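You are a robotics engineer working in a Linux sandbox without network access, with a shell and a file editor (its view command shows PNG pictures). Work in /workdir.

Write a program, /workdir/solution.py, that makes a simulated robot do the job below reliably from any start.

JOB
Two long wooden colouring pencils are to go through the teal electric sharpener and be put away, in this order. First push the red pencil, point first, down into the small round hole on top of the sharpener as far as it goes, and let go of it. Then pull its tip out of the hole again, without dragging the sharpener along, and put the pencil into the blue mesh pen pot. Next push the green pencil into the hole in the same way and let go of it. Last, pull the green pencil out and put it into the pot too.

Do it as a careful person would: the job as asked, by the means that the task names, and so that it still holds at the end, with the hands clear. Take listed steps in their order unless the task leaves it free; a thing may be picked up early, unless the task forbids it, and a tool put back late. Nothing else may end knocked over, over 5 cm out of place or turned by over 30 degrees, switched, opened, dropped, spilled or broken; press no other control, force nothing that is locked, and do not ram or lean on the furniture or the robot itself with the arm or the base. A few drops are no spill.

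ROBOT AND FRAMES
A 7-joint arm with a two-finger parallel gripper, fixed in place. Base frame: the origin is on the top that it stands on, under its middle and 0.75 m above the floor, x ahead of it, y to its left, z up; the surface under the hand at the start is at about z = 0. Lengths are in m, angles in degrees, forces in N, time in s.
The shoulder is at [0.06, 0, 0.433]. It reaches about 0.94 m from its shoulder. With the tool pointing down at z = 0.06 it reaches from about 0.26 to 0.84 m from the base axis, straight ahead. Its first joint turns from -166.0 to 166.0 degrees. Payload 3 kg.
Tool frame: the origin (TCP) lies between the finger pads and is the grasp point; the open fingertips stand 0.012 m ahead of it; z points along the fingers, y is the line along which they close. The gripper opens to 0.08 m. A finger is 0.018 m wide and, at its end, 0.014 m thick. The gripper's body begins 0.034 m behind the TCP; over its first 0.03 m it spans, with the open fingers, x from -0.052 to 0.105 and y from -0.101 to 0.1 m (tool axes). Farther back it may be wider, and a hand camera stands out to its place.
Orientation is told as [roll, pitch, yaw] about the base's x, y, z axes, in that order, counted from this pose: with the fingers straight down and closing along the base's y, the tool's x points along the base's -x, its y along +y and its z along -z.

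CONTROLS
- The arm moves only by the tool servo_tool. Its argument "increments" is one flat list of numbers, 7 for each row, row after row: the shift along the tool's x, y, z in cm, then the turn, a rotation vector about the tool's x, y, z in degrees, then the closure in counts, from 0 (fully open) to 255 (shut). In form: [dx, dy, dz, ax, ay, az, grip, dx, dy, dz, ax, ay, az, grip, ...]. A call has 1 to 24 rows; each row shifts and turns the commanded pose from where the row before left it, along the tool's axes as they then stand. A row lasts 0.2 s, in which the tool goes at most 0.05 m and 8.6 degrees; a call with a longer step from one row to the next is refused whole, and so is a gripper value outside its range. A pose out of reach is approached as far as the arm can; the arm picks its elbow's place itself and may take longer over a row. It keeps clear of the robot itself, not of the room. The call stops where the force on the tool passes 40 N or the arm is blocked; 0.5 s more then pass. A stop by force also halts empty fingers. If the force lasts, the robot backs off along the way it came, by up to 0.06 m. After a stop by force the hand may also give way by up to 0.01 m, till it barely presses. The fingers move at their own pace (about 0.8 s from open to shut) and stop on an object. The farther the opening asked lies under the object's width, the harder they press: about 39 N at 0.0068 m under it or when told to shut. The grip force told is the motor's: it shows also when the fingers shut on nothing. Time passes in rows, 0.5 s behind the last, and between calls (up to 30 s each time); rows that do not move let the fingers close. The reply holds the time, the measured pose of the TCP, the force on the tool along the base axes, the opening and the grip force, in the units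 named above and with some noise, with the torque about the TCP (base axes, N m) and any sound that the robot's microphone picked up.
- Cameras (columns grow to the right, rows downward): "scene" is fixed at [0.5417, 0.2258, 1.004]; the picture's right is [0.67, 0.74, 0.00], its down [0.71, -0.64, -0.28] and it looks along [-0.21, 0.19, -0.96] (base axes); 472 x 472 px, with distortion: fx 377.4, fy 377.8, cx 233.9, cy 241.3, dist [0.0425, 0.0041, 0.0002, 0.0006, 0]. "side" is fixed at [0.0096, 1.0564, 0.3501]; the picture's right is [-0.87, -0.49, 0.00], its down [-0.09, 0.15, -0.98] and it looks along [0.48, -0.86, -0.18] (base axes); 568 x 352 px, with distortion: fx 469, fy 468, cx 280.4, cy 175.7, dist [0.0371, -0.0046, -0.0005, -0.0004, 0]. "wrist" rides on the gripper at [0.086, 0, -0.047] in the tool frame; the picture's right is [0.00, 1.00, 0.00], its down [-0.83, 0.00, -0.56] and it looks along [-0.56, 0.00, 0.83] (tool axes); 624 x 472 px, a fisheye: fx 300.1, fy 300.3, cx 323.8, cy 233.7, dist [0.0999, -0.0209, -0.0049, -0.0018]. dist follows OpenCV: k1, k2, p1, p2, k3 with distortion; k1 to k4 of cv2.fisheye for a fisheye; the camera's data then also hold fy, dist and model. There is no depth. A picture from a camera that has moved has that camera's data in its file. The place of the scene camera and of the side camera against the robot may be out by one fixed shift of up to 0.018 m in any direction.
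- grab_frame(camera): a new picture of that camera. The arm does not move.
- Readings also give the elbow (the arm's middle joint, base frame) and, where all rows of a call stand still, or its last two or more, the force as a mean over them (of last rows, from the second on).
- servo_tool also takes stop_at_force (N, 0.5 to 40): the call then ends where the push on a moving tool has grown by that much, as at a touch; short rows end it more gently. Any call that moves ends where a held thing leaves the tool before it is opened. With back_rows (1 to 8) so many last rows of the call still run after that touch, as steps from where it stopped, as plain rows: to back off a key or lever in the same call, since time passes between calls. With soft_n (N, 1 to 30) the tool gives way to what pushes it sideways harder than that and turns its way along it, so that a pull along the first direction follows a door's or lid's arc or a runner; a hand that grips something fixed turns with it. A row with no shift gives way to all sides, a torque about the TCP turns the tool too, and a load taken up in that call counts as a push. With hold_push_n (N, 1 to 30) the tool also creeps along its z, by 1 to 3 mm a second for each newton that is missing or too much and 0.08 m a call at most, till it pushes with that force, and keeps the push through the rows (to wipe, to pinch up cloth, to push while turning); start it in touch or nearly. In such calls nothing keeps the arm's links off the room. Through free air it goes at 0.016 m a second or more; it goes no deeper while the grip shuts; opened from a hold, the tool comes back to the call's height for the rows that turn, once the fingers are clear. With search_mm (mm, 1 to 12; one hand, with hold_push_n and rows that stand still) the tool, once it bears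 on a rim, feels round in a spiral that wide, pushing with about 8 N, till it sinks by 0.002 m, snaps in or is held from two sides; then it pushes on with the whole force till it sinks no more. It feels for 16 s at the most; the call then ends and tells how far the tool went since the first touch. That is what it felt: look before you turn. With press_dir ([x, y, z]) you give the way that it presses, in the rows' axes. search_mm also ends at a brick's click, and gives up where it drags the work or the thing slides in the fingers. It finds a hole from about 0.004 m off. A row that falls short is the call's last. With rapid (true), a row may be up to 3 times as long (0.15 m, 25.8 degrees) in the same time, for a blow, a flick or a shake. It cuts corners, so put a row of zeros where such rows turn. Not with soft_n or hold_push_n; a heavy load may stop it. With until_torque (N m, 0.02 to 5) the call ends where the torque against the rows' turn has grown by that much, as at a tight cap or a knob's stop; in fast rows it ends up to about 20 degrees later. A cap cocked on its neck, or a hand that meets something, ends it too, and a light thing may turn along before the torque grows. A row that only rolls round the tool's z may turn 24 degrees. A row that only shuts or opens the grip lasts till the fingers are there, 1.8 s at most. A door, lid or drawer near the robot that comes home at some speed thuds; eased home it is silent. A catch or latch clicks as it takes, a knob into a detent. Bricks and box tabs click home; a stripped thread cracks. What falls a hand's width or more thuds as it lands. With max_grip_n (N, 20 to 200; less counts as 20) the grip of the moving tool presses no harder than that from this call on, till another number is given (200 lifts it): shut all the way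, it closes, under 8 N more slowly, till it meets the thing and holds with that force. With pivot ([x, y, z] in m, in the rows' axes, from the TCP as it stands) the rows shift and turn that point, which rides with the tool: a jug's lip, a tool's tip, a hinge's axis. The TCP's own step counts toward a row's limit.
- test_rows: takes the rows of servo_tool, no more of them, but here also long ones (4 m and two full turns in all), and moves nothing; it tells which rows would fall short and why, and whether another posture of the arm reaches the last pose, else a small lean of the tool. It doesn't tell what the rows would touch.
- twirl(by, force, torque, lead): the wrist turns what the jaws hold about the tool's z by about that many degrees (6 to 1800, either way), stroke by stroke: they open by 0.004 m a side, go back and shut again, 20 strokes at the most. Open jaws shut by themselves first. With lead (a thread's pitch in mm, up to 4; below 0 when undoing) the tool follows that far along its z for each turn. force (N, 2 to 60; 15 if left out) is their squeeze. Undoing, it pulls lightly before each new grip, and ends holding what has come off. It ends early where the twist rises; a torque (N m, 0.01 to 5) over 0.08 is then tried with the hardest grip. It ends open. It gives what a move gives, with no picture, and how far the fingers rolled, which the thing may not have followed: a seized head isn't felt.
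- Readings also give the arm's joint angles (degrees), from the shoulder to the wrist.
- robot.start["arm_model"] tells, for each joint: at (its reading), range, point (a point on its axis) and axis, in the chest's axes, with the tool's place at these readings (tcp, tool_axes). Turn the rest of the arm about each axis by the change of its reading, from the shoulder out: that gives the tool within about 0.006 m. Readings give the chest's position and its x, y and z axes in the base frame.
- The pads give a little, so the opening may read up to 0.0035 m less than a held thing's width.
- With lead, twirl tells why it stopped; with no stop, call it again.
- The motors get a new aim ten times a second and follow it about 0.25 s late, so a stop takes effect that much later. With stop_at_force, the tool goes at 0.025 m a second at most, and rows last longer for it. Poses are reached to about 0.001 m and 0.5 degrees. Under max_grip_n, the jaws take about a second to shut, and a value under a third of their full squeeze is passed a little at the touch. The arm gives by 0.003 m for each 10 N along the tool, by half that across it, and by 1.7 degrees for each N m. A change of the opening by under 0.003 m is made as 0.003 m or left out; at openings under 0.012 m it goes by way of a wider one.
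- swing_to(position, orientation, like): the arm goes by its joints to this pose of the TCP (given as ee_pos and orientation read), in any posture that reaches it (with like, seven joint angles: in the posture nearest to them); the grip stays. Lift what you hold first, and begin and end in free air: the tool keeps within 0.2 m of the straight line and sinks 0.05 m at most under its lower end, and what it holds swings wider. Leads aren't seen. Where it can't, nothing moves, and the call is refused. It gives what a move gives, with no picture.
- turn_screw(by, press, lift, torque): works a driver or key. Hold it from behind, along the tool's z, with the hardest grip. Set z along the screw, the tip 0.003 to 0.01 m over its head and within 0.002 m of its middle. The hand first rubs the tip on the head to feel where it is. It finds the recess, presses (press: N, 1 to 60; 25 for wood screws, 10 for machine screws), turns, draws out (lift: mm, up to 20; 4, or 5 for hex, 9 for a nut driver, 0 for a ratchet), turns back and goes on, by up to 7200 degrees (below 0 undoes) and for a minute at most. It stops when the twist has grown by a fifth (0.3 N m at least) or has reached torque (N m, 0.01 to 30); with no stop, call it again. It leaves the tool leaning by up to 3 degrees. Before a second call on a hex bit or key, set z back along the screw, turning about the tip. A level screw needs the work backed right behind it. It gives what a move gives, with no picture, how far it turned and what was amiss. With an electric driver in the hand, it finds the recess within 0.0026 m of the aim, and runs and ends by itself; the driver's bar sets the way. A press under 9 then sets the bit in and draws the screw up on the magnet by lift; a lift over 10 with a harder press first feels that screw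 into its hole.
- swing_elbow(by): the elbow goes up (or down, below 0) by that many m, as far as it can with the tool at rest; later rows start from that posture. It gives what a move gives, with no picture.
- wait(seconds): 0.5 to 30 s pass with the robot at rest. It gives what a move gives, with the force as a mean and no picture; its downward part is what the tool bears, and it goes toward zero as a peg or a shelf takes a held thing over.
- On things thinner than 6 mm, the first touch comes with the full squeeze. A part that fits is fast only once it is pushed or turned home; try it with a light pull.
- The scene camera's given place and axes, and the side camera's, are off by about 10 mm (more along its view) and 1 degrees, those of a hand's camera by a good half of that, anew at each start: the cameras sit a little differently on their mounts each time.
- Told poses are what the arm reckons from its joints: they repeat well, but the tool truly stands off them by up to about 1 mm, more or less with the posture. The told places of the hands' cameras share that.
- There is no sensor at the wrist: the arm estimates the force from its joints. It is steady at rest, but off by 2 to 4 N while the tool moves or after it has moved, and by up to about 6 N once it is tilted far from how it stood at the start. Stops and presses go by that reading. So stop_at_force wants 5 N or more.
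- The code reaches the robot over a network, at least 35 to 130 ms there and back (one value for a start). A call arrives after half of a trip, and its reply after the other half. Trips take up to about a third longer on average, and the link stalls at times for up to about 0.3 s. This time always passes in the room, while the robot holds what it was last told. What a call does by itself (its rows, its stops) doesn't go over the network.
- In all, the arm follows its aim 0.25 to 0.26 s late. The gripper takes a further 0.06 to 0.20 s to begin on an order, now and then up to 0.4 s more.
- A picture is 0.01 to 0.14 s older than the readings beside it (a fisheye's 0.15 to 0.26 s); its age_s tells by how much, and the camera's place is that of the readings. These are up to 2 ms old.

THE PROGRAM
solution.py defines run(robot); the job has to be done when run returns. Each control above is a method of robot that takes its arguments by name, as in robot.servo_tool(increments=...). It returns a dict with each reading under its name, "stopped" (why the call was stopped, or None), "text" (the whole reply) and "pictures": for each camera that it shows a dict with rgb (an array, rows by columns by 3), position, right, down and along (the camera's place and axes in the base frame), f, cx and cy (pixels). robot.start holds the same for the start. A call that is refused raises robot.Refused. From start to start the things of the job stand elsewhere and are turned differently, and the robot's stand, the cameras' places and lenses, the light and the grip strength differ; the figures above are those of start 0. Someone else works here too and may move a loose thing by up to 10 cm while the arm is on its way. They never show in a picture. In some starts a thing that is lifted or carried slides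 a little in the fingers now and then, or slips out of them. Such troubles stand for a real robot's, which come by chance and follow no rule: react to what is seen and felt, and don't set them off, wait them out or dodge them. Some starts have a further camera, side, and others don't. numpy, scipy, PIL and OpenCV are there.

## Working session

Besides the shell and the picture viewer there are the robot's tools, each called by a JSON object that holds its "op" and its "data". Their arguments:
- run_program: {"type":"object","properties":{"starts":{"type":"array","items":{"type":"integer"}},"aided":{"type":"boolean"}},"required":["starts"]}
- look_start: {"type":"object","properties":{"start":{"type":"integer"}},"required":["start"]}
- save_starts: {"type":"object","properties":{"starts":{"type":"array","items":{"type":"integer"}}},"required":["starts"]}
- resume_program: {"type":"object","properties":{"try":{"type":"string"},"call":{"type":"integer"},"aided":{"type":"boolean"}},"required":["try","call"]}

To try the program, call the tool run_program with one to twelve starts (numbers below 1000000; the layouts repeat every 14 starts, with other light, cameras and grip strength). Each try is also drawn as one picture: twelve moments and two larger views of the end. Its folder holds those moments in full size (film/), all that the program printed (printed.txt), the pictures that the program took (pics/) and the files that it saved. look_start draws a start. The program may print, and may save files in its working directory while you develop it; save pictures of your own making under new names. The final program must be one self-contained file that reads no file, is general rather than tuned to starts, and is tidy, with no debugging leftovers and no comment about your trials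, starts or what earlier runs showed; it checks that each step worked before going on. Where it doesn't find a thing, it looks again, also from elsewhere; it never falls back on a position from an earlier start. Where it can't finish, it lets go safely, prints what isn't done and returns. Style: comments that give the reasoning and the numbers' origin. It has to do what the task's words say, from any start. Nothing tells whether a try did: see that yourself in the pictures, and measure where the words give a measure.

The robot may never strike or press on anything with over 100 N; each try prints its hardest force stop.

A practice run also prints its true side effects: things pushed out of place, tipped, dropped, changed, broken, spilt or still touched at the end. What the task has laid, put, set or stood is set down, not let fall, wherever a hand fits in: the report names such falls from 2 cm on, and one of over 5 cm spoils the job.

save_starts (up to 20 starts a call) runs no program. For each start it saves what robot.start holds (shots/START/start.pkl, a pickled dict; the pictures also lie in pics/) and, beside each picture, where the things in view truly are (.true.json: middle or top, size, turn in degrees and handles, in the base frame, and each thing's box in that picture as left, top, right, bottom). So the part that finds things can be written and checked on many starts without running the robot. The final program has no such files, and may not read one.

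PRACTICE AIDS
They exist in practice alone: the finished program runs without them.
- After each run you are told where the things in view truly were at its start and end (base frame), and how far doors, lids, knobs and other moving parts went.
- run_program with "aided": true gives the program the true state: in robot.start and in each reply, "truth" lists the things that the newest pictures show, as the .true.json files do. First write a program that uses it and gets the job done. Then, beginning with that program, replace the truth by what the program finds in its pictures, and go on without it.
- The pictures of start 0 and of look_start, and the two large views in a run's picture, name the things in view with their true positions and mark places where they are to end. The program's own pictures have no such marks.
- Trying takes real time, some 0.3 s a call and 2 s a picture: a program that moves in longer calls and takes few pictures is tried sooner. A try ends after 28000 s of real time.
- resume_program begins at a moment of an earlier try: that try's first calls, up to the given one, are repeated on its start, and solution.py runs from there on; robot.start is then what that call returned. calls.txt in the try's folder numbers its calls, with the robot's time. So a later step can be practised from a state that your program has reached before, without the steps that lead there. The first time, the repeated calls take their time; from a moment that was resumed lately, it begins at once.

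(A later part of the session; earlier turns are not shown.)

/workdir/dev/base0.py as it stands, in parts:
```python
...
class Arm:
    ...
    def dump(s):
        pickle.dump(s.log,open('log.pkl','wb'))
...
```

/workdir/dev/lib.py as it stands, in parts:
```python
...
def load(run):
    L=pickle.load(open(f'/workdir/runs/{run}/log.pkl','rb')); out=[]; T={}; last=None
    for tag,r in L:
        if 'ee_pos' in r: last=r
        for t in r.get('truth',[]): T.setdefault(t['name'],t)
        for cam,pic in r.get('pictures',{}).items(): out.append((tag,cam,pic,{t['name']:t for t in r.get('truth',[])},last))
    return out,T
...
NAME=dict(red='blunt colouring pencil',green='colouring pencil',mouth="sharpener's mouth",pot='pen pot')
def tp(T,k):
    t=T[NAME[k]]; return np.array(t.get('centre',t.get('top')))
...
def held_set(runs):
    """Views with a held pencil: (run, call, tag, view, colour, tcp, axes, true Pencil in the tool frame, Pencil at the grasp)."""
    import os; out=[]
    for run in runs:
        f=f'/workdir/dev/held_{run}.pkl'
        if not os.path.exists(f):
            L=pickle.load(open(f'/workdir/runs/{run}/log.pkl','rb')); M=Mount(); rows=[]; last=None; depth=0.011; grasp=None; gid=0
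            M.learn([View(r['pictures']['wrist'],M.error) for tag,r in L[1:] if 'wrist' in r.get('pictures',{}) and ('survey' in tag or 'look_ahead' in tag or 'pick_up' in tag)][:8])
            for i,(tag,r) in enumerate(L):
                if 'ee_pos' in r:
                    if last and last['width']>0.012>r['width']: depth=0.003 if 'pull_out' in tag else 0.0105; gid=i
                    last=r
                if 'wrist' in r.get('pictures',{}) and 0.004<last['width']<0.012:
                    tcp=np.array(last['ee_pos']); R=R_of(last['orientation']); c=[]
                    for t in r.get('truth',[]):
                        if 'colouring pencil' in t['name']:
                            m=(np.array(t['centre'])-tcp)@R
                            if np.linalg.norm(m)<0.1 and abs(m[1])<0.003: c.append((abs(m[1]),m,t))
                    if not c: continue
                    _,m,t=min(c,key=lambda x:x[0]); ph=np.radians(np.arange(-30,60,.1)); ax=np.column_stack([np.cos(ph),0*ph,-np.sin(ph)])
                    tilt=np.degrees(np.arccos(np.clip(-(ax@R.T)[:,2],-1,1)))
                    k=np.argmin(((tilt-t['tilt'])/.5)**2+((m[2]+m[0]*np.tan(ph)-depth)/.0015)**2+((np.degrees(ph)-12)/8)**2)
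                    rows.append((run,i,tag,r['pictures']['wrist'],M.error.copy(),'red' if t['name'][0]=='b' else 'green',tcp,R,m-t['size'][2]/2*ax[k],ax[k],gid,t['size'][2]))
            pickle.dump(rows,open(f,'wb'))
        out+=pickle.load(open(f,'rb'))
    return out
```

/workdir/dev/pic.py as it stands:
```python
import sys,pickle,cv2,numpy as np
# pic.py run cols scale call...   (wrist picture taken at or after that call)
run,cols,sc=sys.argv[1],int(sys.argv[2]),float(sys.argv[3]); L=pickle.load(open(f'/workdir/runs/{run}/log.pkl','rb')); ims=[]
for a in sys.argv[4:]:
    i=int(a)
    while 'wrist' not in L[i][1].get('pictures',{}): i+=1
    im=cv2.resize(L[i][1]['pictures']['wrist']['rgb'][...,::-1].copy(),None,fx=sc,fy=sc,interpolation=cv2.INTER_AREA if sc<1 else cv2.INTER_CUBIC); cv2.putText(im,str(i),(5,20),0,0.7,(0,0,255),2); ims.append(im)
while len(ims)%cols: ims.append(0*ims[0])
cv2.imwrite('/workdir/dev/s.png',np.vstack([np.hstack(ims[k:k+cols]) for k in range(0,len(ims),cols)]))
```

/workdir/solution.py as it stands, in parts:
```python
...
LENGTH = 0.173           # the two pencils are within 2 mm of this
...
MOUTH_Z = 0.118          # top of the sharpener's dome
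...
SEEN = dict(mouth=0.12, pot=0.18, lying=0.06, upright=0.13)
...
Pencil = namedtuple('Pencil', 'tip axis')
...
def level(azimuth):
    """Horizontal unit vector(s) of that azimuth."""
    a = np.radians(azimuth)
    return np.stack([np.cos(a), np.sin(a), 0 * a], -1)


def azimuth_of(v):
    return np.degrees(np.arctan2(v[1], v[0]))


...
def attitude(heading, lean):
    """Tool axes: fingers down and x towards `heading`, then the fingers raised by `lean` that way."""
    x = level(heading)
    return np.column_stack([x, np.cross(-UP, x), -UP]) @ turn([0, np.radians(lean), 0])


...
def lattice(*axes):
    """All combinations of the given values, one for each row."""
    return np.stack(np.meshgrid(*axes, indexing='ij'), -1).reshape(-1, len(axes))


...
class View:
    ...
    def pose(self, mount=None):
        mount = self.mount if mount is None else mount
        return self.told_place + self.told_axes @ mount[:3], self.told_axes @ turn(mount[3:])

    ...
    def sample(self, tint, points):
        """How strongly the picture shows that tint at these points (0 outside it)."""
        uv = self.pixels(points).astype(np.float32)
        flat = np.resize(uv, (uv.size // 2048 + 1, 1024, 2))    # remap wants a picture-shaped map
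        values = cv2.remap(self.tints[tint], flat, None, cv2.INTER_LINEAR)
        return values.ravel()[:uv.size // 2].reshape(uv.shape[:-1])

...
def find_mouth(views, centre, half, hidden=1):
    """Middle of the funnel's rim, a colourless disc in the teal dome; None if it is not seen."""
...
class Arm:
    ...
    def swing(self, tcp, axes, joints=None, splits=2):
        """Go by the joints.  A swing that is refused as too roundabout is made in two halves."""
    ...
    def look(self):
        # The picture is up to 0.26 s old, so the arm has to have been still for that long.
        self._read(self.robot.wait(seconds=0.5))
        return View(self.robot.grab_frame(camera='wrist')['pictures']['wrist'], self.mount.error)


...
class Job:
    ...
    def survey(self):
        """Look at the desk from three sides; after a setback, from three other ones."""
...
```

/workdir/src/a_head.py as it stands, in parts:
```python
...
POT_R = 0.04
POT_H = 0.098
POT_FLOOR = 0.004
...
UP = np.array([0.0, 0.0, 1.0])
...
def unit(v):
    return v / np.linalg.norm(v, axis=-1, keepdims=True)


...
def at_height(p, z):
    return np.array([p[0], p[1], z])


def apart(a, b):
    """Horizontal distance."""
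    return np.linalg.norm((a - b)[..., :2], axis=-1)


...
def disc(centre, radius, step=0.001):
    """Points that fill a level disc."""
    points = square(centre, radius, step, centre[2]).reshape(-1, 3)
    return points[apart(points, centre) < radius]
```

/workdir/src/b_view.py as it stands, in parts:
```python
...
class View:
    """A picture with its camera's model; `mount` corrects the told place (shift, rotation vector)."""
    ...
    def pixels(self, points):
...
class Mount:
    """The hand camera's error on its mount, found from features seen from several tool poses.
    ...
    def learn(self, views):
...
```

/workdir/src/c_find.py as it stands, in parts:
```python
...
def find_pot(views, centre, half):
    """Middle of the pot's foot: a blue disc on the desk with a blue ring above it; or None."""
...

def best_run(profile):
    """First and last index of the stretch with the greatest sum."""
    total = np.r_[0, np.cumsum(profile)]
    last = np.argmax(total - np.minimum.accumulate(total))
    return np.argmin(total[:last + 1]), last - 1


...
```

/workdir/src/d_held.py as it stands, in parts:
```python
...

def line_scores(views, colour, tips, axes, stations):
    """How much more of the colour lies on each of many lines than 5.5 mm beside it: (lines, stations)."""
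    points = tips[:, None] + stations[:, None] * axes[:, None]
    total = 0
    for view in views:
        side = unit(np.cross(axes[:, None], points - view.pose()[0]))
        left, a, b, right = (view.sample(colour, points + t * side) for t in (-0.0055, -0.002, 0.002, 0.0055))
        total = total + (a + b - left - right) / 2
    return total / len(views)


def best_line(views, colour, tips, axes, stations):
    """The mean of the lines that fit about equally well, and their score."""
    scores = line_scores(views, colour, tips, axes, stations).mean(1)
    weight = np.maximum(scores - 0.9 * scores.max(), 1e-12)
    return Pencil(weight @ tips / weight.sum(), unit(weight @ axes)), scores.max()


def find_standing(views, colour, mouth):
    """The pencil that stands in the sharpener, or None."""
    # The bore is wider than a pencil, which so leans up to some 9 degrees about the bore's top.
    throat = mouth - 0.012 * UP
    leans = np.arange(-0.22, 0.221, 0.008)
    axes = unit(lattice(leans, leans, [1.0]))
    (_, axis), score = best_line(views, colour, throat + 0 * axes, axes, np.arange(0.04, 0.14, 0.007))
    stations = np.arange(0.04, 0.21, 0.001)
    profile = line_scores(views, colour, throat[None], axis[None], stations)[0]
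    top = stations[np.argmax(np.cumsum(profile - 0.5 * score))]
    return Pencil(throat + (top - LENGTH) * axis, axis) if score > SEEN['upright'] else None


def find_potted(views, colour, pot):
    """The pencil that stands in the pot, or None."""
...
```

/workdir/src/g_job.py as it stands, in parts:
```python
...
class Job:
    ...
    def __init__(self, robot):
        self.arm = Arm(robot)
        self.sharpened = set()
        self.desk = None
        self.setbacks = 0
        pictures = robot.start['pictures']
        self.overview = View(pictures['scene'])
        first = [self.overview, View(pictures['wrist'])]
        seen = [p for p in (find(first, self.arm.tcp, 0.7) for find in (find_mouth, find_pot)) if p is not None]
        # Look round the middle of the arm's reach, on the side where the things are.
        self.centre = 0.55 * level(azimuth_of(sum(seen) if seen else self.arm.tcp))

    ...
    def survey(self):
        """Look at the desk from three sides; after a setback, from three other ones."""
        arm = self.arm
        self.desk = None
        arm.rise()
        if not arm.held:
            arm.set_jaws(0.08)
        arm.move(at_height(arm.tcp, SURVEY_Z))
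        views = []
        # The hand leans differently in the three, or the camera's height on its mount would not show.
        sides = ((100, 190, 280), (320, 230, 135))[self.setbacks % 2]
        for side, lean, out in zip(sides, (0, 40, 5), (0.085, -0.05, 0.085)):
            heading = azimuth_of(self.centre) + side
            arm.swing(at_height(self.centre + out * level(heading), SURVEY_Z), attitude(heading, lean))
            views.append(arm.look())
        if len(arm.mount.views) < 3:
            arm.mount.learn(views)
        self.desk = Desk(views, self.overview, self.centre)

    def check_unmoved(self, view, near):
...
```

View /workdir/runs/012_start8/film.png

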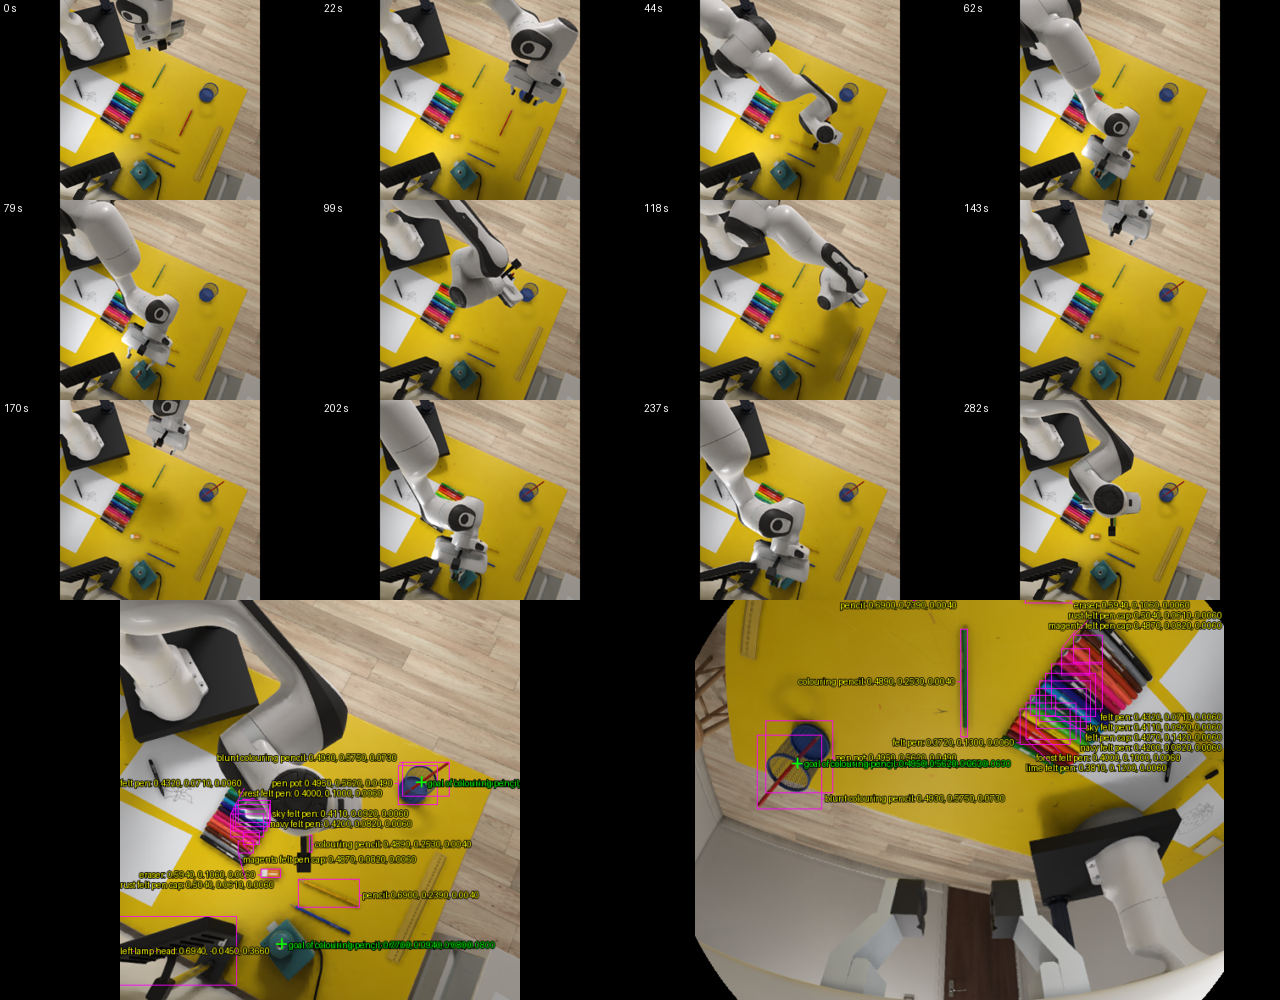

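```bash
cd /workdir/dev && python3 - <<'E'
from lib import *
P,T=load('012_start8')
for k,t in T.items():
    if 'lamp' in k or 'sharp' in k: print(t)
import glob
for s in range(14):
    for f in glob.glob(f'/workdir/shots/{s}/pics/*scene*.true.json'):
        J=json.load(open(f)); J=J if isinstance(J,list) else J.get('things',J)
        d={t['name']:t for t in J}
        print(s,[(k[:9],np.round(d[k].get('centre',d[k].get('top')),3).tolist()) for k in ("sharpener's mouth",'pen pot','left lamp head') if k in d])
E
python3 pic.py 012_start8 3 0.8 79 82 85 95 98 101
```

```text
{'name': "sharpener's mouth", 'top': [0.77, 0.094, 0.08], 'size': [0.01, 0.01], 'yaw': -67.0}
{'name': 'left lamp head', 'centre': [0.694, -0.045, 0.332], 'handles': [[0.671, -0.045, 0.359]], 'moves': 'turns', 'axis': [-0.71, -0.71, 0.0], 'pivot': [0.753, -0.081, 0.35], 'now': 0.0, 'shut_open': [0.0, -35.0]}
{'name': 'electric pencil sharpener', 'centre': [0.787, 0.101, 0.059], 'size': [0.084, 0.11, 0.118], 'yaw': -67.0, 'tilt': 0, 'foot_top_z': [0.0, 0.118]}
{'name': 'electric pencil sharpener plug', 'centre': [1.073, 0.171, 0.14], 'size': [0.036, 0.04, 0.043], 'yaw': -135.0, 'tilt': 90, 'foot_top_z': [0.12, 0.16]}
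{'name': 'left lamp switch', 'centre': [0.721, -0.05, 0.032], 'moves': 'turns', 'axis': [0.71, 0.71, 0.0], 'pivot': [0.721, -0.049, 0.03], 'now': 12.0, 'shut_open': [-12.0, 12.0]}
0 [('sharpener', [0.473, 0.18, 0.08]), ('pen pot', [0.612, 0.579, 0.049])]
1 [('sharpener', [0.495, 0.14, 0.08]), ('pen pot', [0.518, 0.547, 0.049]), ('left lamp', [0.694, -0.116, 0.332])]
2 [('sharpener', [0.539, 0.198, 0.08]), ('pen pot', [0.638, 0.607, 0.049]), ('left lamp', [0.694, -0.045, 0.332])]
3 [('sharpener', [0.549, 0.251, 0.08]), ('pen pot', [0.641, 0.609, 0.049])]
4 [('sharpener', [0.516, 0.229, 0.08]), ('pen pot', [0.491, 0.395, 0.049]), ('left lamp', [0.694, -0.045, 0.332])]
5 [('sharpener', [0.575, 0.174, 0.08]), ('pen pot', [0.486, 0.533, 0.049])]
6 [('sharpener', [0.596, 0.172, 0.08]), ('pen pot', [0.601, 0.57, 0.049])]
7 [('sharpener', [0.581, 0.293, 0.08]), ('pen pot', [0.571, 0.595, 0.049])]
8 [('sharpener', [0.77, 0.094, 0.08]), ('pen pot', [0.495, 0.562, 0.049])]
9 [('sharpener', [0.522, 0.214, 0.08]), ('pen pot', [0.707, 0.373, 0.049])]
10 [('sharpener', [0.597, 0.278, 0.08]), ('pen pot', [0.795, 0.339, 0.049])]
11 [('sharpener', [0.553, 0.265, 0.08]), ('pen pot', [0.558, 0.547, 0.049])]
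12 [('sharpener', [0.578, 0.218, 0.08]), ('pen pot', [0.533, 0.547, 0.049]), ('left lamp', [0.694, -0.116, 0.332])]
13 [('sharpener', [0.561, 0.254, 0.08]), ('pen pot', [0.492, 0.6, 0.049])]
```

View /workdir/dev/s.png

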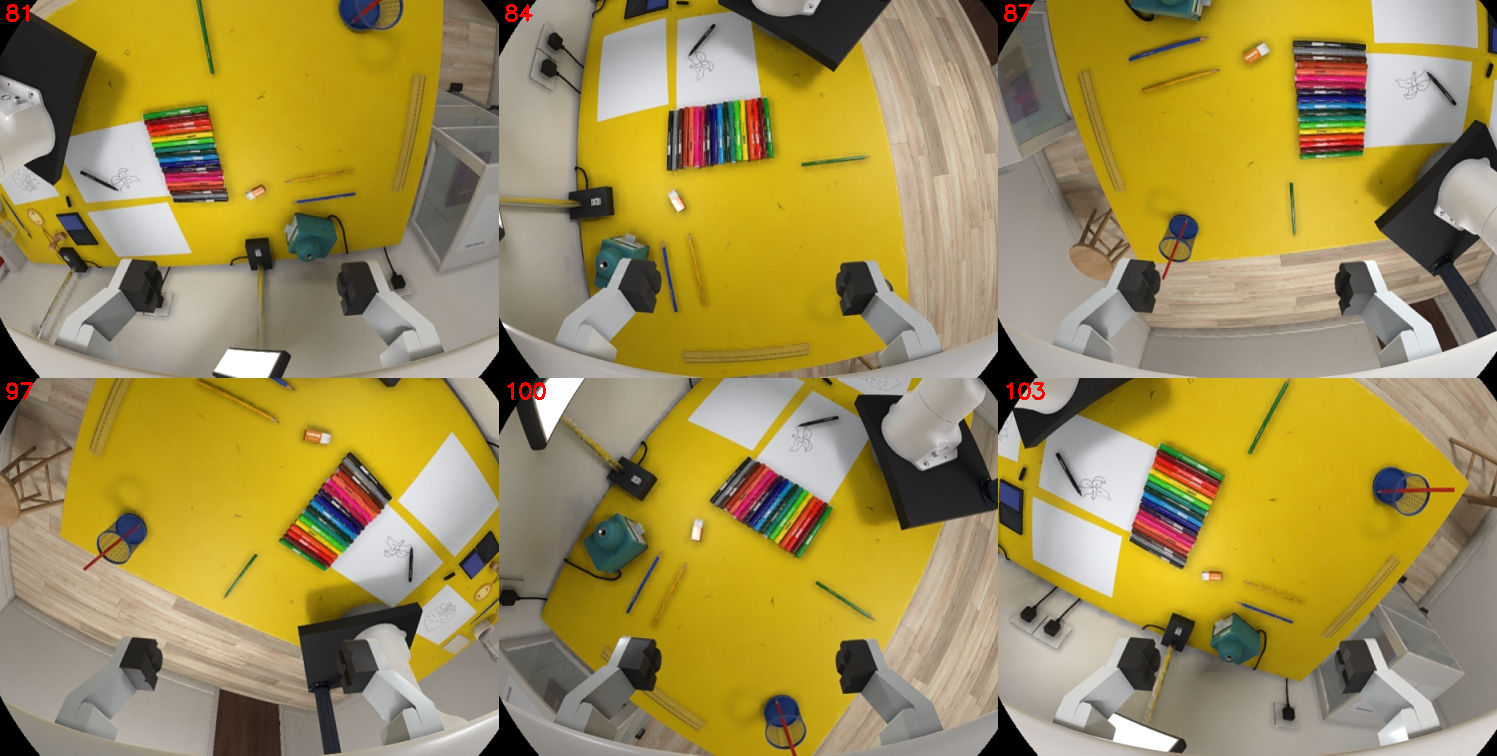

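```bash
cd /workdir/dev && cat > potv.py <<'E'
from lib import *
import sys
# crops of the pot in the last survey of each run, with scores
tiles=[]
for run in sys.argv[1:]:
    run,_,c=run.partition(':')
    P,T=load(run); S=[p for p in P if 'survey' in p[0] and p[1]=='wrist']
    M=Mount(); M.learn([View(p[2],M.error) for p in P if p[1]=='wrist' and ('survey' in p[0] or 'look_ahead' in p[0] or 'pick_up' in p[0])][:8])
    k=int(c) if c else len(S)//3-1
    V=[View(p[2],M.error) for p in S[3*k:3*k+3]]
    pot=find_pot(V,np.array([.5,.4,0]),.45); row=[]
    for v in V:
        u=v.pixels(pot+.08*UP).astype(int); im=cv2.copyMakeBorder(v.rgb[...,::-1].copy(),70,70,70,70,0)
        u=np.clip(u,0,[623,471]); row.append(cv2.resize(im[u[1]:u[1]+140,u[0]:u[0]+140],None,fx=2,fy=2,interpolation=cv2.INTER_CUBIC))
    tiles.append(np.vstack(row))
    feet, rests = (disc(at_height(pot, z), POT_R - 0.001, step) for z, step in ((POT_FLOOR, 0.009), (POT_H, 0.004)))
    tips = np.repeat(feet, len(rests), 0); axes = unit(np.tile(rests, (len(feet), 1)) - tips)
    print(run,k,[(c,round(best_line(V,c,tips,axes,np.arange(0.03,0.17,0.012))[1],3)) for c in ('red','green')])
cv2.imwrite('s.png',np.hstack(tiles))
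E
python3 potv.py 012_start2:2 012_start2:3 012_start3 012_start5 012_start7 012_start9
```

```text
012_start2 2 [('red', np.float32(0.201)), ('green', np.float32(0.122))]
012_start2 3 [('red', np.float32(0.205)), ('green', np.float32(0.125))]
012_start3 3 [('red', np.float32(0.247)), ('green', np.float32(0.134))]
012_start5 3 [('red', np.float32(0.304)), ('green', np.float32(0.173))]
012_start7 3 [('red', np.float32(0.24)), ('green', np.float32(0.189))]
012_start9 4 [('red', np.float32(0.279)), ('green', np.float32(0.171))]
```

View /workdir/dev/s.png

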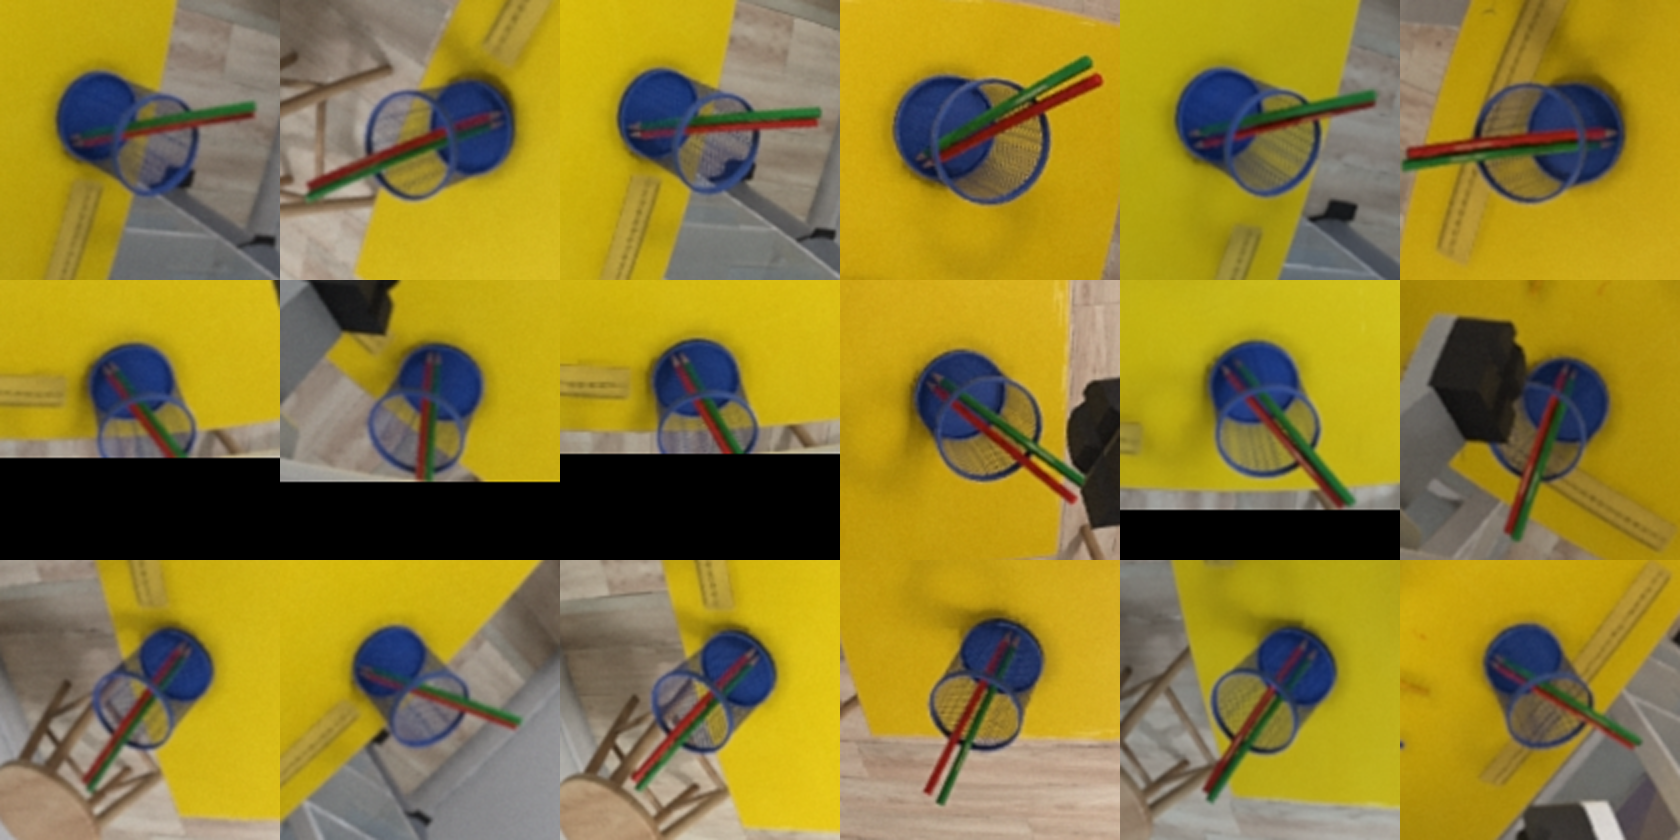

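```bash
cd /workdir/dev && ls ../runs | tr '\n' ' '; cat > surveys.py <<'E'
from lib import *
import os
def surveys(runs):
    """(run,k,views,truth) for each logged survey"""
    for run in runs:
        f=f'/workdir/dev/sv_{run}.pkl'
        if not os.path.exists(f):
            P,T=load(run); S=[p for p in P if p[0].split(':')[0].endswith('survey') and p[1]=='wrist']
            M=Mount(); M.learn([View(p[2],M.error) for p in P if p[1]=='wrist' and ('survey' in p[0] or 'look_ahead' in p[0] or 'pick_up' in p[0])][:8])
            rows=[]
            for k in range(len(S)//3):
                t={}
                for p in S[3*k:3*k+3]: t.update(p[3])
                rows.append((run,k,[p[2] for p in S[3*k:3*k+3]],M.error.copy(),t,P[0][2] if P[0][1]=='scene' else [p for p in P if p[1]=='scene'][0][2]))
            pickle.dump(rows[:6],open(f,'wb'))
        for run,k,pics,err,t,sc in pickle.load(open(f,'rb')): yield run,k,[View(p,err) for p in pics],t,sc
ALL=[r for r in sorted(os.listdir('/workdir/runs')) if r[:3]>='008' and os.path.exists(f'/workdir/runs/{r}/log.pkl')]
E
cat > t3.py <<'E'
from surveys import *
res={}
for run,k,V,t,sc in surveys(ALL):
    if 'pen pot' not in t: continue
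    pot=find_pot(V,np.array([.5,.4,0]),.45)
    if pot is None: print(run,k,'no pot'); continue
    feet, rests = (disc(at_height(pot, z), POT_R - 0.001, step) for z, step in ((POT_FLOOR, 0.009), (POT_H, 0.004)))
    tips = np.repeat(feet, len(rests), 0); axes = unit(np.tile(rests, (len(feet), 1)) - tips)
    for c in ('red','green'):
        inp=NAME[c] in t and apart(tp(t,c),pot)<0.04 and tp(t,c)[2]<.1
        st=np.arange(0.03,0.17,0.012)
        s=np.array([line_scores([v],c,tips,axes,st) for v in V])
        a=s.mean((0,2)).max(); b=np.sort(s.mean(2),0)[1:].mean(0).max(); d=np.sort(s[...,5:].mean(2),0)[1].max(); e=np.sort(s.mean(2),0)[1].max()
        res.setdefault((c,inp),[]).append((a,b,d,e))
for k,v in res.items(): v=np.array(v); print(k,len(v),'min',v.min(0),'max',v.max(0))
E
python3 t3.py
```

```text
002_start0 003_start1 003_start10 003_start11 003_start12 003_start2 003_start3 003_start4 003_start5 003_start6 003_start7 003_start8 003_start9 004_start8 005_start1 005_start10 005_start13 005_start2 005_start22 005_start3 005_start4 005_start5 005_start7 006_start3 007_start0 008_start0 009_start1 009_start2 009_start3 009_start4 009_start5 009_start6 010_start4 011_start4 011_start5 012_start2 012_start3 012_start5 012_start7 012_start8 012_start9 ('red', np.False_) 38 min [0.0058 0.0086 0.0098 0.0071] max [0.0541 0.0816 0.0302 0.0184]
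('green', np.False_) 60 min [0. 0. 0. 0.] max [0.0507 0.076  0.005  0.0035]
('red', np.True_) 34 min [0.1742 0.1923 0.086  0.1699] max [0.3912 0.4395 0.4022 0.4221]
('green', np.True_) 12 min [0.1214 0.14   0.1235 0.1024] max [0.2058 0.2537 0.2726 0.2527]
```

```bash
cd /workdir && python3 - <<'E'
import re
p='src/d_held.py'; s=open(p).read()
old=s[s.index('def line_scores'):s.index('def best_line')]
new='''def line_scores(views, colour, tips, axes, stations):
    """How much more of the colour lies on each of many lines than 5.5 mm beside it: (views, lines, stations)."""
    points = tips[:, None] + stations[:, None] * axes[:, None]
    scores = []
    for view in views:
        side = unit(np.cross(axes[:, None], points - view.pose()[0]))
        left, a, b, right = (view.sample(colour, points + t * side) for t in (-0.0055, -0.002, 0.002, 0.0055))
        scores.append((a + b - left - right) / 2)
    return np.array(scores)


'''
s=s.replace(old,new)
old=s[s.index('def best_line'):s.index('def find_standing')]
new='''def best_line(views, colour, tips, axes, stations):
    """The mean of the lines that fit about equally well, and their score in the two best views."""
    scores = np.sort(line_scores(views, colour, tips, axes, stations).mean(2), 0)[-2:]
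    both = np.sqrt(scores.clip(0).prod(0))      # what one view alone shows lies behind the line
    weight = np.maximum(both - 0.9 * both.max(), 1e-12)
    return Pencil(weight @ tips / weight.sum(), unit(weight @ axes)), both.max()


'''
s=s.replace(old,new)
s=s.replace("profile = line_scores(views, colour, throat[None], axis[None], stations)[0]","profile = np.sort(line_scores(views, colour, throat[None], axis[None], stations)[:, 0], 0)[-2:].mean(0)")
open(p,'w').write(s)
E
cat > dev/exp2.py <<'E'

def run(robot):
    job = Job(robot); job.survey(); arm = job.arm; m = job.desk.mouth; h = azimuth_of(m)
    for z, back in ((0.6, 0.0), (0.6, 0.06), (0.68, 0.06)):
        try:
            arm.swing(at_height(m - back * level(h), z), attitude(h, 34)); arm.look()
        except Setback as e: print(e)
E
cat src/[a-z]_*.py dev/exp2.py dev/wrap.py > solution.py
cd dev; cat > t4.py <<'E'
from surveys import *
res={}
SEEN['upright']=-1
_b=best_line
def best_line2(*a):
    global last
    r=_b(*a); last=r[1]; return r
import lib; lib.best_line=best_line2; lib.SEEN['upright']=-1
for run,k,V,t,sc in surveys(ALL):
    if 'pen pot' not in t: continue
    pot=find_pot(V,np.array([.5,.4,0]),.45); mouth=find_mouth(V,np.array([.5,.4,0]),.45)
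    for c in ('red','green'):
        inp=NAME[c] in t and apart(tp(t,c),pot)<0.04 and tp(t,c)[2]<.1
        p=find_potted(V,c,pot); res.setdefault(('pot',c,bool(inp)),[]).append(last)
        if inp: res.setdefault(('poterr',c),[]).append(np.linalg.norm(p.tip+LENGTH/2*p.axis-tp(t,c)))
        inp=NAME[c] in t and apart(tp(t,c),mouth)<0.02 and .15<tp(t,c)[2]<.19
        find_standing(V,c,mouth); res.setdefault(('stand',c,bool(inp)),[]).append(last)
for run in ALL:
    P,T=load(run); S=[p for p in P if p[0].split(':')[0].endswith('look_at_standing') and p[1]=='wrist']
    if not S: continue
    err=next(surveys([run]))[2][0].mount
    for a,b in zip(S[::2],S[1::2]):
        V=[View(p[2],err) for p in (a,b)]; t=b[3]
        if "sharpener's mouth" not in t: continue
        mouth=at_height(tp(t,'mouth'),MOUTH_Z)
        for c in ('red','green'):
            inp=NAME[c] in t and apart(tp(t,c),mouth)<0.02 and .15<tp(t,c)[2]<.19
            p=find_standing(V,c,mouth); res.setdefault(('close',c,bool(inp)),[]).append(last)
            if inp: res.setdefault(('closeerr xy',c),[]).append(apart(p.tip+LENGTH/2*p.axis,tp(t,c))); res.setdefault(('close tip z',c),[]).append(p.tip[2])
for k,v in sorted(res.items(),key=str): v=np.array(v); print(k,len(v),'min %.4f med %.4f max %.4f'%(v.min(0),np.median(v),v.max(0)))
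E
python3 t4.py
```

```text
('close tip z', 'green') 12 min 0.0821 med 0.0840 max 0.0870
('close tip z', 'red') 14 min 0.0800 med 0.0811 max 0.0830
('close', 'green', False) 15 min 0.0047 med 0.0068 max 0.3196
('close', 'green', True) 12 min 0.2895 med 0.3597 max 0.4202
('close', 'red', False) 13 min 0.0221 med 0.0361 max 0.0513
('close', 'red', True) 14 min 0.4583 med 0.5082 max 0.5352
('closeerr xy', 'green') 12 min 0.0004 med 0.0009 max 0.0016
('closeerr xy', 'red') 14 min 0.0001 med 0.0005 max 0.0010
('pot', 'green', False) 60 min 0.0000 med 0.0003 max 0.0096
('pot', 'green', True) 12 min 0.1388 med 0.1852 max 0.2537
('pot', 'red', False) 38 min 0.0082 med 0.0143 max 0.0303
('pot', 'red', True) 34 min 0.1911 med 0.2714 max 0.4392
('poterr', 'green') 12 min 0.0019 med 0.0058 max 0.0135
('poterr', 'red') 34 min 0.0006 med 0.0034 max 0.0139
('stand', 'green', False) 72 min 0.0003 med 0.0051 max 0.0365
('stand', 'red', False) 72 min 0.0017 med 0.0084 max 0.1602
```

{"op": "run_program", "data": {"starts": [8,1,6,10], "aided": true}}

```text
start 8: the program ran to its end; ended at 27 s after 21 calls; force stops 0; side effects: none; picture: runs/013_start8/film.png
truly, at the start (base frame, m): blunt colouring pencil middle [0.604, 0.4, 0.004], turned -135.0 degrees; sharpener's mouth top [0.77, 0.094, 0.08], turned -67.0 degrees; pen pot middle [0.495, 0.562, 0.049], turned -140.0 degrees; colouring pencil middle [0.292, 0.345, 0.004], turned -135.0 degrees; felt pen middle [0.333, 0.171, 0.006], turned -48.0 degrees; wine felt pen middle [0.341, 0.16, 0.006], turned 42.0 degrees; felt pen middle [0.352, 0.151, 0.006], turned -48.0 degrees; felt pen middle [0.362, 0.142, 0.006], turned -48.0 degrees; felt pen cap middle [0.29, 0.133, 0.006], turned -48.0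 degrees; wine felt pen cap middle [0.299, 0.122, 0.006], turned 42.0 degrees; felt pen middle [0.372, 0.13, 0.006], turned -48.0 degrees; felt pen cap middle [0.309, 0.113, 0.006], turned -48.0 degrees; lime felt pen middle [0.381, 0.12, 0.006], turned -49.0 degrees; felt pen cap middle [0.319, 0.104, 0.006], turned -48.0 degrees; felt pen cap middle [0.427, 0.142, 0.006], turned -49.0 degrees; felt pen cap middle [0.329, 0.092, 0.006], turned -48.0 degrees
truly, at the end (base frame, m): blunt colouring pencil middle [0.604, 0.4, 0.004], turned -135.0 degrees; sharpener's mouth top [0.77, 0.094, 0.08], turned -67.0 degrees; pen pot middle [0.495, 0.562, 0.049], turned -140.0 degrees; colouring pencil middle [0.292, 0.345, 0.004], turned -135.0 degrees; left lamp head middle [0.694, -0.045, 0.332], turned to 0.0 degrees (shut 0.0, open -35.0)
truly, parts that move: left lamp head turns from 0 (shut) to -35 (open) degrees: 0 at the start, 0 to 0 on the way, 0 at the end
 calls 21

start 1: the program ran to its end; ended at 24 s after 20 calls; force stops 0; side effects: none; picture: runs/013_start1/film.png
truly, at the start (base frame, m): blunt colouring pencil middle [0.604, 0.329, 0.004], turned -135.0 degrees; sharpener's mouth top [0.495, 0.14, 0.08], turned -87.0 degrees; pen pot middle [0.518, 0.547, 0.049], turned 9.0 degrees; colouring pencil middle [0.292, 0.274, 0.004], turned -135.0 degrees; left lamp head middle [0.694, -0.116, 0.332], turned to 0.0 degrees (shut 0.0, open -35.0); electric pencil sharpener middle [0.513, 0.141, 0.059], turned -87.0 degrees; shavings tray middle [0.482, 0.139, 0.027], turned -87.0 degrees; felt pen cap middle [0.428, 0.071, 0.006], turned -49.0 degrees; magenta felt pen cap middle [0.487, 0.012, 0.006], turned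 -50.0 degrees; sky felt pen middle [0.411, 0.021, 0.006], turned -49.0 degrees; forest felt pen middle [0.4, 0.029, 0.006], turned -49.0 degrees; lime felt pen middle [0.381, 0.049, 0.006], turned -49.0 degrees; navy felt pen middle [0.42, 0.011, 0.006], turned 41.0 degrees; felt pen middle [0.372, 0.059, 0.006], turned -48.0 degrees; felt pen middle [0.432, 0.0, 0.006], turned -49.0 degrees; felt pen middle [0.362, 0.071, 0.006], turned -48.0 degrees
truly, at the end (base frame, m): blunt colouring pencil middle [0.604, 0.329, 0.004], turned -135.0 degrees; sharpener's mouth top [0.495, 0.14, 0.08], turned -87.0 degrees; pen pot middle [0.518, 0.547, 0.049], turned 9.0 degrees; colouring pencil middle [0.292, 0.274, 0.004], turned -135.0 degrees
truly, parts that move: left lamp head turns from 0 (shut) to -35 (open) degrees: 0 at the start, 0 to 0 on the way, 0 at the end
 calls 20

start 6: the program ran to its end; ended at 25 s after 20 calls; force stops 0; side effects: none; picture: runs/013_start6/film.png
truly, at the start (base frame, m): blunt colouring pencil middle [0.604, 0.329, 0.004], turned -135.0 degrees; sharpener's mouth top [0.596, 0.172, 0.08], turned 134.0 degrees; pen pot middle [0.601, 0.57, 0.049], turned 6.0 degrees; colouring pencil middle [0.292, 0.274, 0.004], turned -135.0 degrees; felt pen middle [0.333, 0.101, 0.006], turned -48.0 degrees; wine felt pen middle [0.341, 0.09, 0.006], turned 42.0 degrees; electric pencil sharpener middle [0.583, 0.16, 0.059], turned 134.0 degrees; felt pen middle [0.352, 0.081, 0.006], turned -48.0 degrees; felt pen middle [0.362, 0.071, 0.006], turned -48.0 degrees; felt pen middle [0.372, 0.059, 0.006], turned -48.0 degrees; felt pen cap middle [0.428, 0.071, 0.006], turned -49.0 degrees; lime felt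 pen middle [0.381, 0.049, 0.006], turned -49.0 degrees; felt pen cap middle [0.29, 0.062, 0.006], turned -48.0 degrees; wine felt pen cap middle [0.299, 0.051, 0.006], turned 42.0 degrees; felt pen cap middle [0.309, 0.042, 0.006], turned -48.0 degrees; forest felt pen middle [0.4, 0.029, 0.006], turned -49.0 degrees
truly, at the end (base frame, m): blunt colouring pencil middle [0.604, 0.329, 0.004], turned -135.0 degrees; sharpener's mouth top [0.596, 0.172, 0.08], turned 134.0 degrees; pen pot middle [0.601, 0.57, 0.049], turned 6.0 degrees; colouring pencil middle [0.292, 0.274, 0.004], turned -135.0 degrees
truly, parts that move: left lamp head turns from 0 (shut) to -35 (open) degrees: 0 at the start, 0 to 0 on the way, 0 at the end
 calls 20

start 10: the program ran to its end; ended at 27 s after 21 calls; force stops 0; side effects: none; picture: runs/013_start10/film.png
truly, at the start (base frame, m): blunt colouring pencil middle [0.604, 0.4, 0.004], turned -135.0 degrees; sharpener's mouth top [0.597, 0.278, 0.08], turned 40.0 degrees; pen pot middle [0.795, 0.339, 0.049], turned -139.0 degrees; colouring pencil middle [0.292, 0.345, 0.004], turned -135.0 degrees; felt pen middle [0.333, 0.171, 0.006], turned -48.0 degrees
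truly, at the end (base frame, m): blunt colouring pencil middle [0.604, 0.4, 0.004], turned -135.0 degrees; sharpener's mouth top [0.597, 0.278, 0.08], turned 40.0 degrees; pen pot middle [0.795, 0.339, 0.049], turned -139.0 degrees; colouring pencil middle [0.292, 0.345, 0.004], turned -135.0 degrees
truly, parts that move: left lamp head turns from 0 (shut) to -35 (open) degrees: 0 at the start, 0 to 0 on the way, 0 at the end
 calls 21
```

```bash
cd /workdir/dev && python3 - <<'E'
from lib import *
rows=[]
for s in (8,1,6):
    P,T=load(f'013_start{s}'); W=[p[2]['rgb'][...,::-1] for p in P if p[1]=='wrist'][-3:]
    rows.append(np.hstack([cv2.resize(w,None,fx=.8,fy=.8,interpolation=cv2.INTER_AREA) for w in W]))
cv2.imwrite('s.png',np.vstack(rows))
E
```

```text
(no output)
```

View /workdir/dev/s.png

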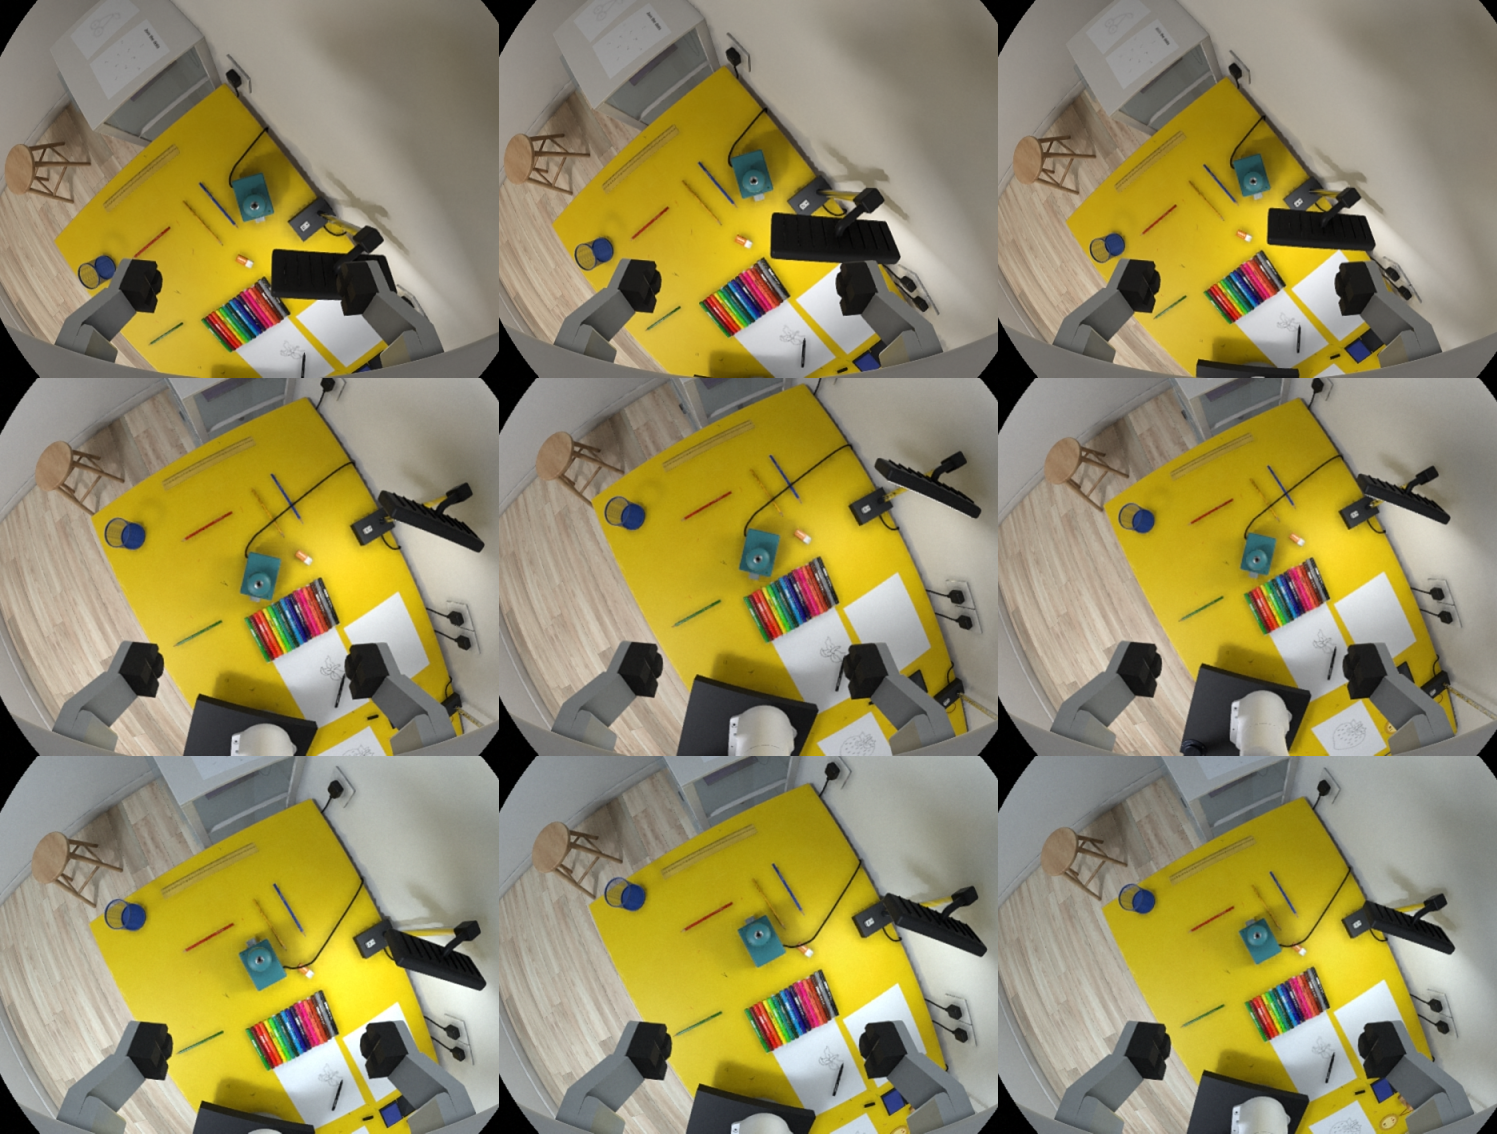

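```bash
cd /workdir && python3 - <<'E'
p='src/c_find.py'; s=open(p).read()
new='''def find_lamp(views, centre):
    """Places (x, y) with something black high over them: it is black in all views that show it."""
    points = centre + lattice(*2 * [np.arange(-0.45, 0.45, 0.01)], np.arange(0.1, 0.3, 0.015))
    votes = []
    for view in views:
        bright = cv2.medianBlur(view.rgb.max(2), 7)        # takes out the cords
        u, v = np.rint(view.pixels(points)).astype(int).T
        # The fingers fill the picture's lowest third, and a fisheye's corners are black.
        shown = (v >= 0) & (v < 0.65 * len(bright)) & (np.hypot(u - view.middle[0], v - view.middle[1]) < 0.95 * view.focal[0])
        black = bright[v * shown, u * shown] < 0.4 * np.median(bright)
        votes.append(shown * np.where(black, 1, -len(views)))
    return points[np.sum(votes, 0) >= 2, :2]


def best_run('''
s=s.replace('def best_run(',new,1); open(p,'w').write(s)

p='src/g_job.py'; s=open(p).read()
s=s.replace('''        self.desk = Desk(views, self.overview, self.centre)
''','''        self.desk = Desk(views, self.centre)
        if self.room is None:
            self.room = self.look_from_high(self.desk.mouth)

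    def look_from_high(self, mouth):
        """The lamp may hang close to the sharpener, and only views from well above it show its head."""
        outward = azimuth_of(mouth)
        views = []
        for back, aside in ((0.2, 0), (0.04, 0.08), (0.04, -0.08)):
            tcp = at_height(mouth - back * level(outward) + aside * level(outward + 90), 0.62)
            self.arm.swing(tcp, attitude(outward, 28))
            views.append(self.arm.look())
        return Room(views, self.overview, mouth)
''')
s=s.replace('''        self.desk = None
        self.setbacks = 0''','''        self.desk = self.room = None
        self.setbacks = 0''')
open(p,'w').write(s)
E
cat > dev/exp2.py <<'E'

class Room:
    def __init__(s,*a): pass
_D=Desk
def Desk(v,c): return _D(v,None,c)
def run(robot):
    job = Job(robot); job.survey()
E
cat src/[a-z]_*.py dev/exp2.py dev/wrap.py > solution.py
cd dev; sed -i "s/^for k,v in sorted(res/for k,v in sorted(res/; s/find_standing(V,c,mouth); res.setdefault(('stand',c,bool(inp)),\[\]).append(last)/find_standing(V,c,mouth); res.setdefault(('stand',c,bool(inp)),[]).append(last); last>.05 and print(run,k,c,last,t.get(NAME[c]))/; s/res.setdefault(('close',c,bool(inp)),\[\]).append(last)/&; last>.1 and not inp and print(run,c,last,t.get(NAME[c]))/" t4.py; python3 t4.py | grep -v "^('"
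```

```text
009_start4 4 red 0.16017437 {'name': 'blunt colouring pencil', 'centre': [0.528, 0.216, 0.439], 'size': [0.008, 0.007, 0.171], 'yaw': -148.0, 'tilt': 106, 'foot_top_z': [0.411, 0.467]}
012_start8 green 0.31962156 {'name': 'colouring pencil', 'centre': [0.747, 0.197, 0.004], 'size': [0.008, 0.007, 0.175], 'yaw': -43.0, 'tilt': 90, 'foot_top_z': [0.0, 0.007]}
```

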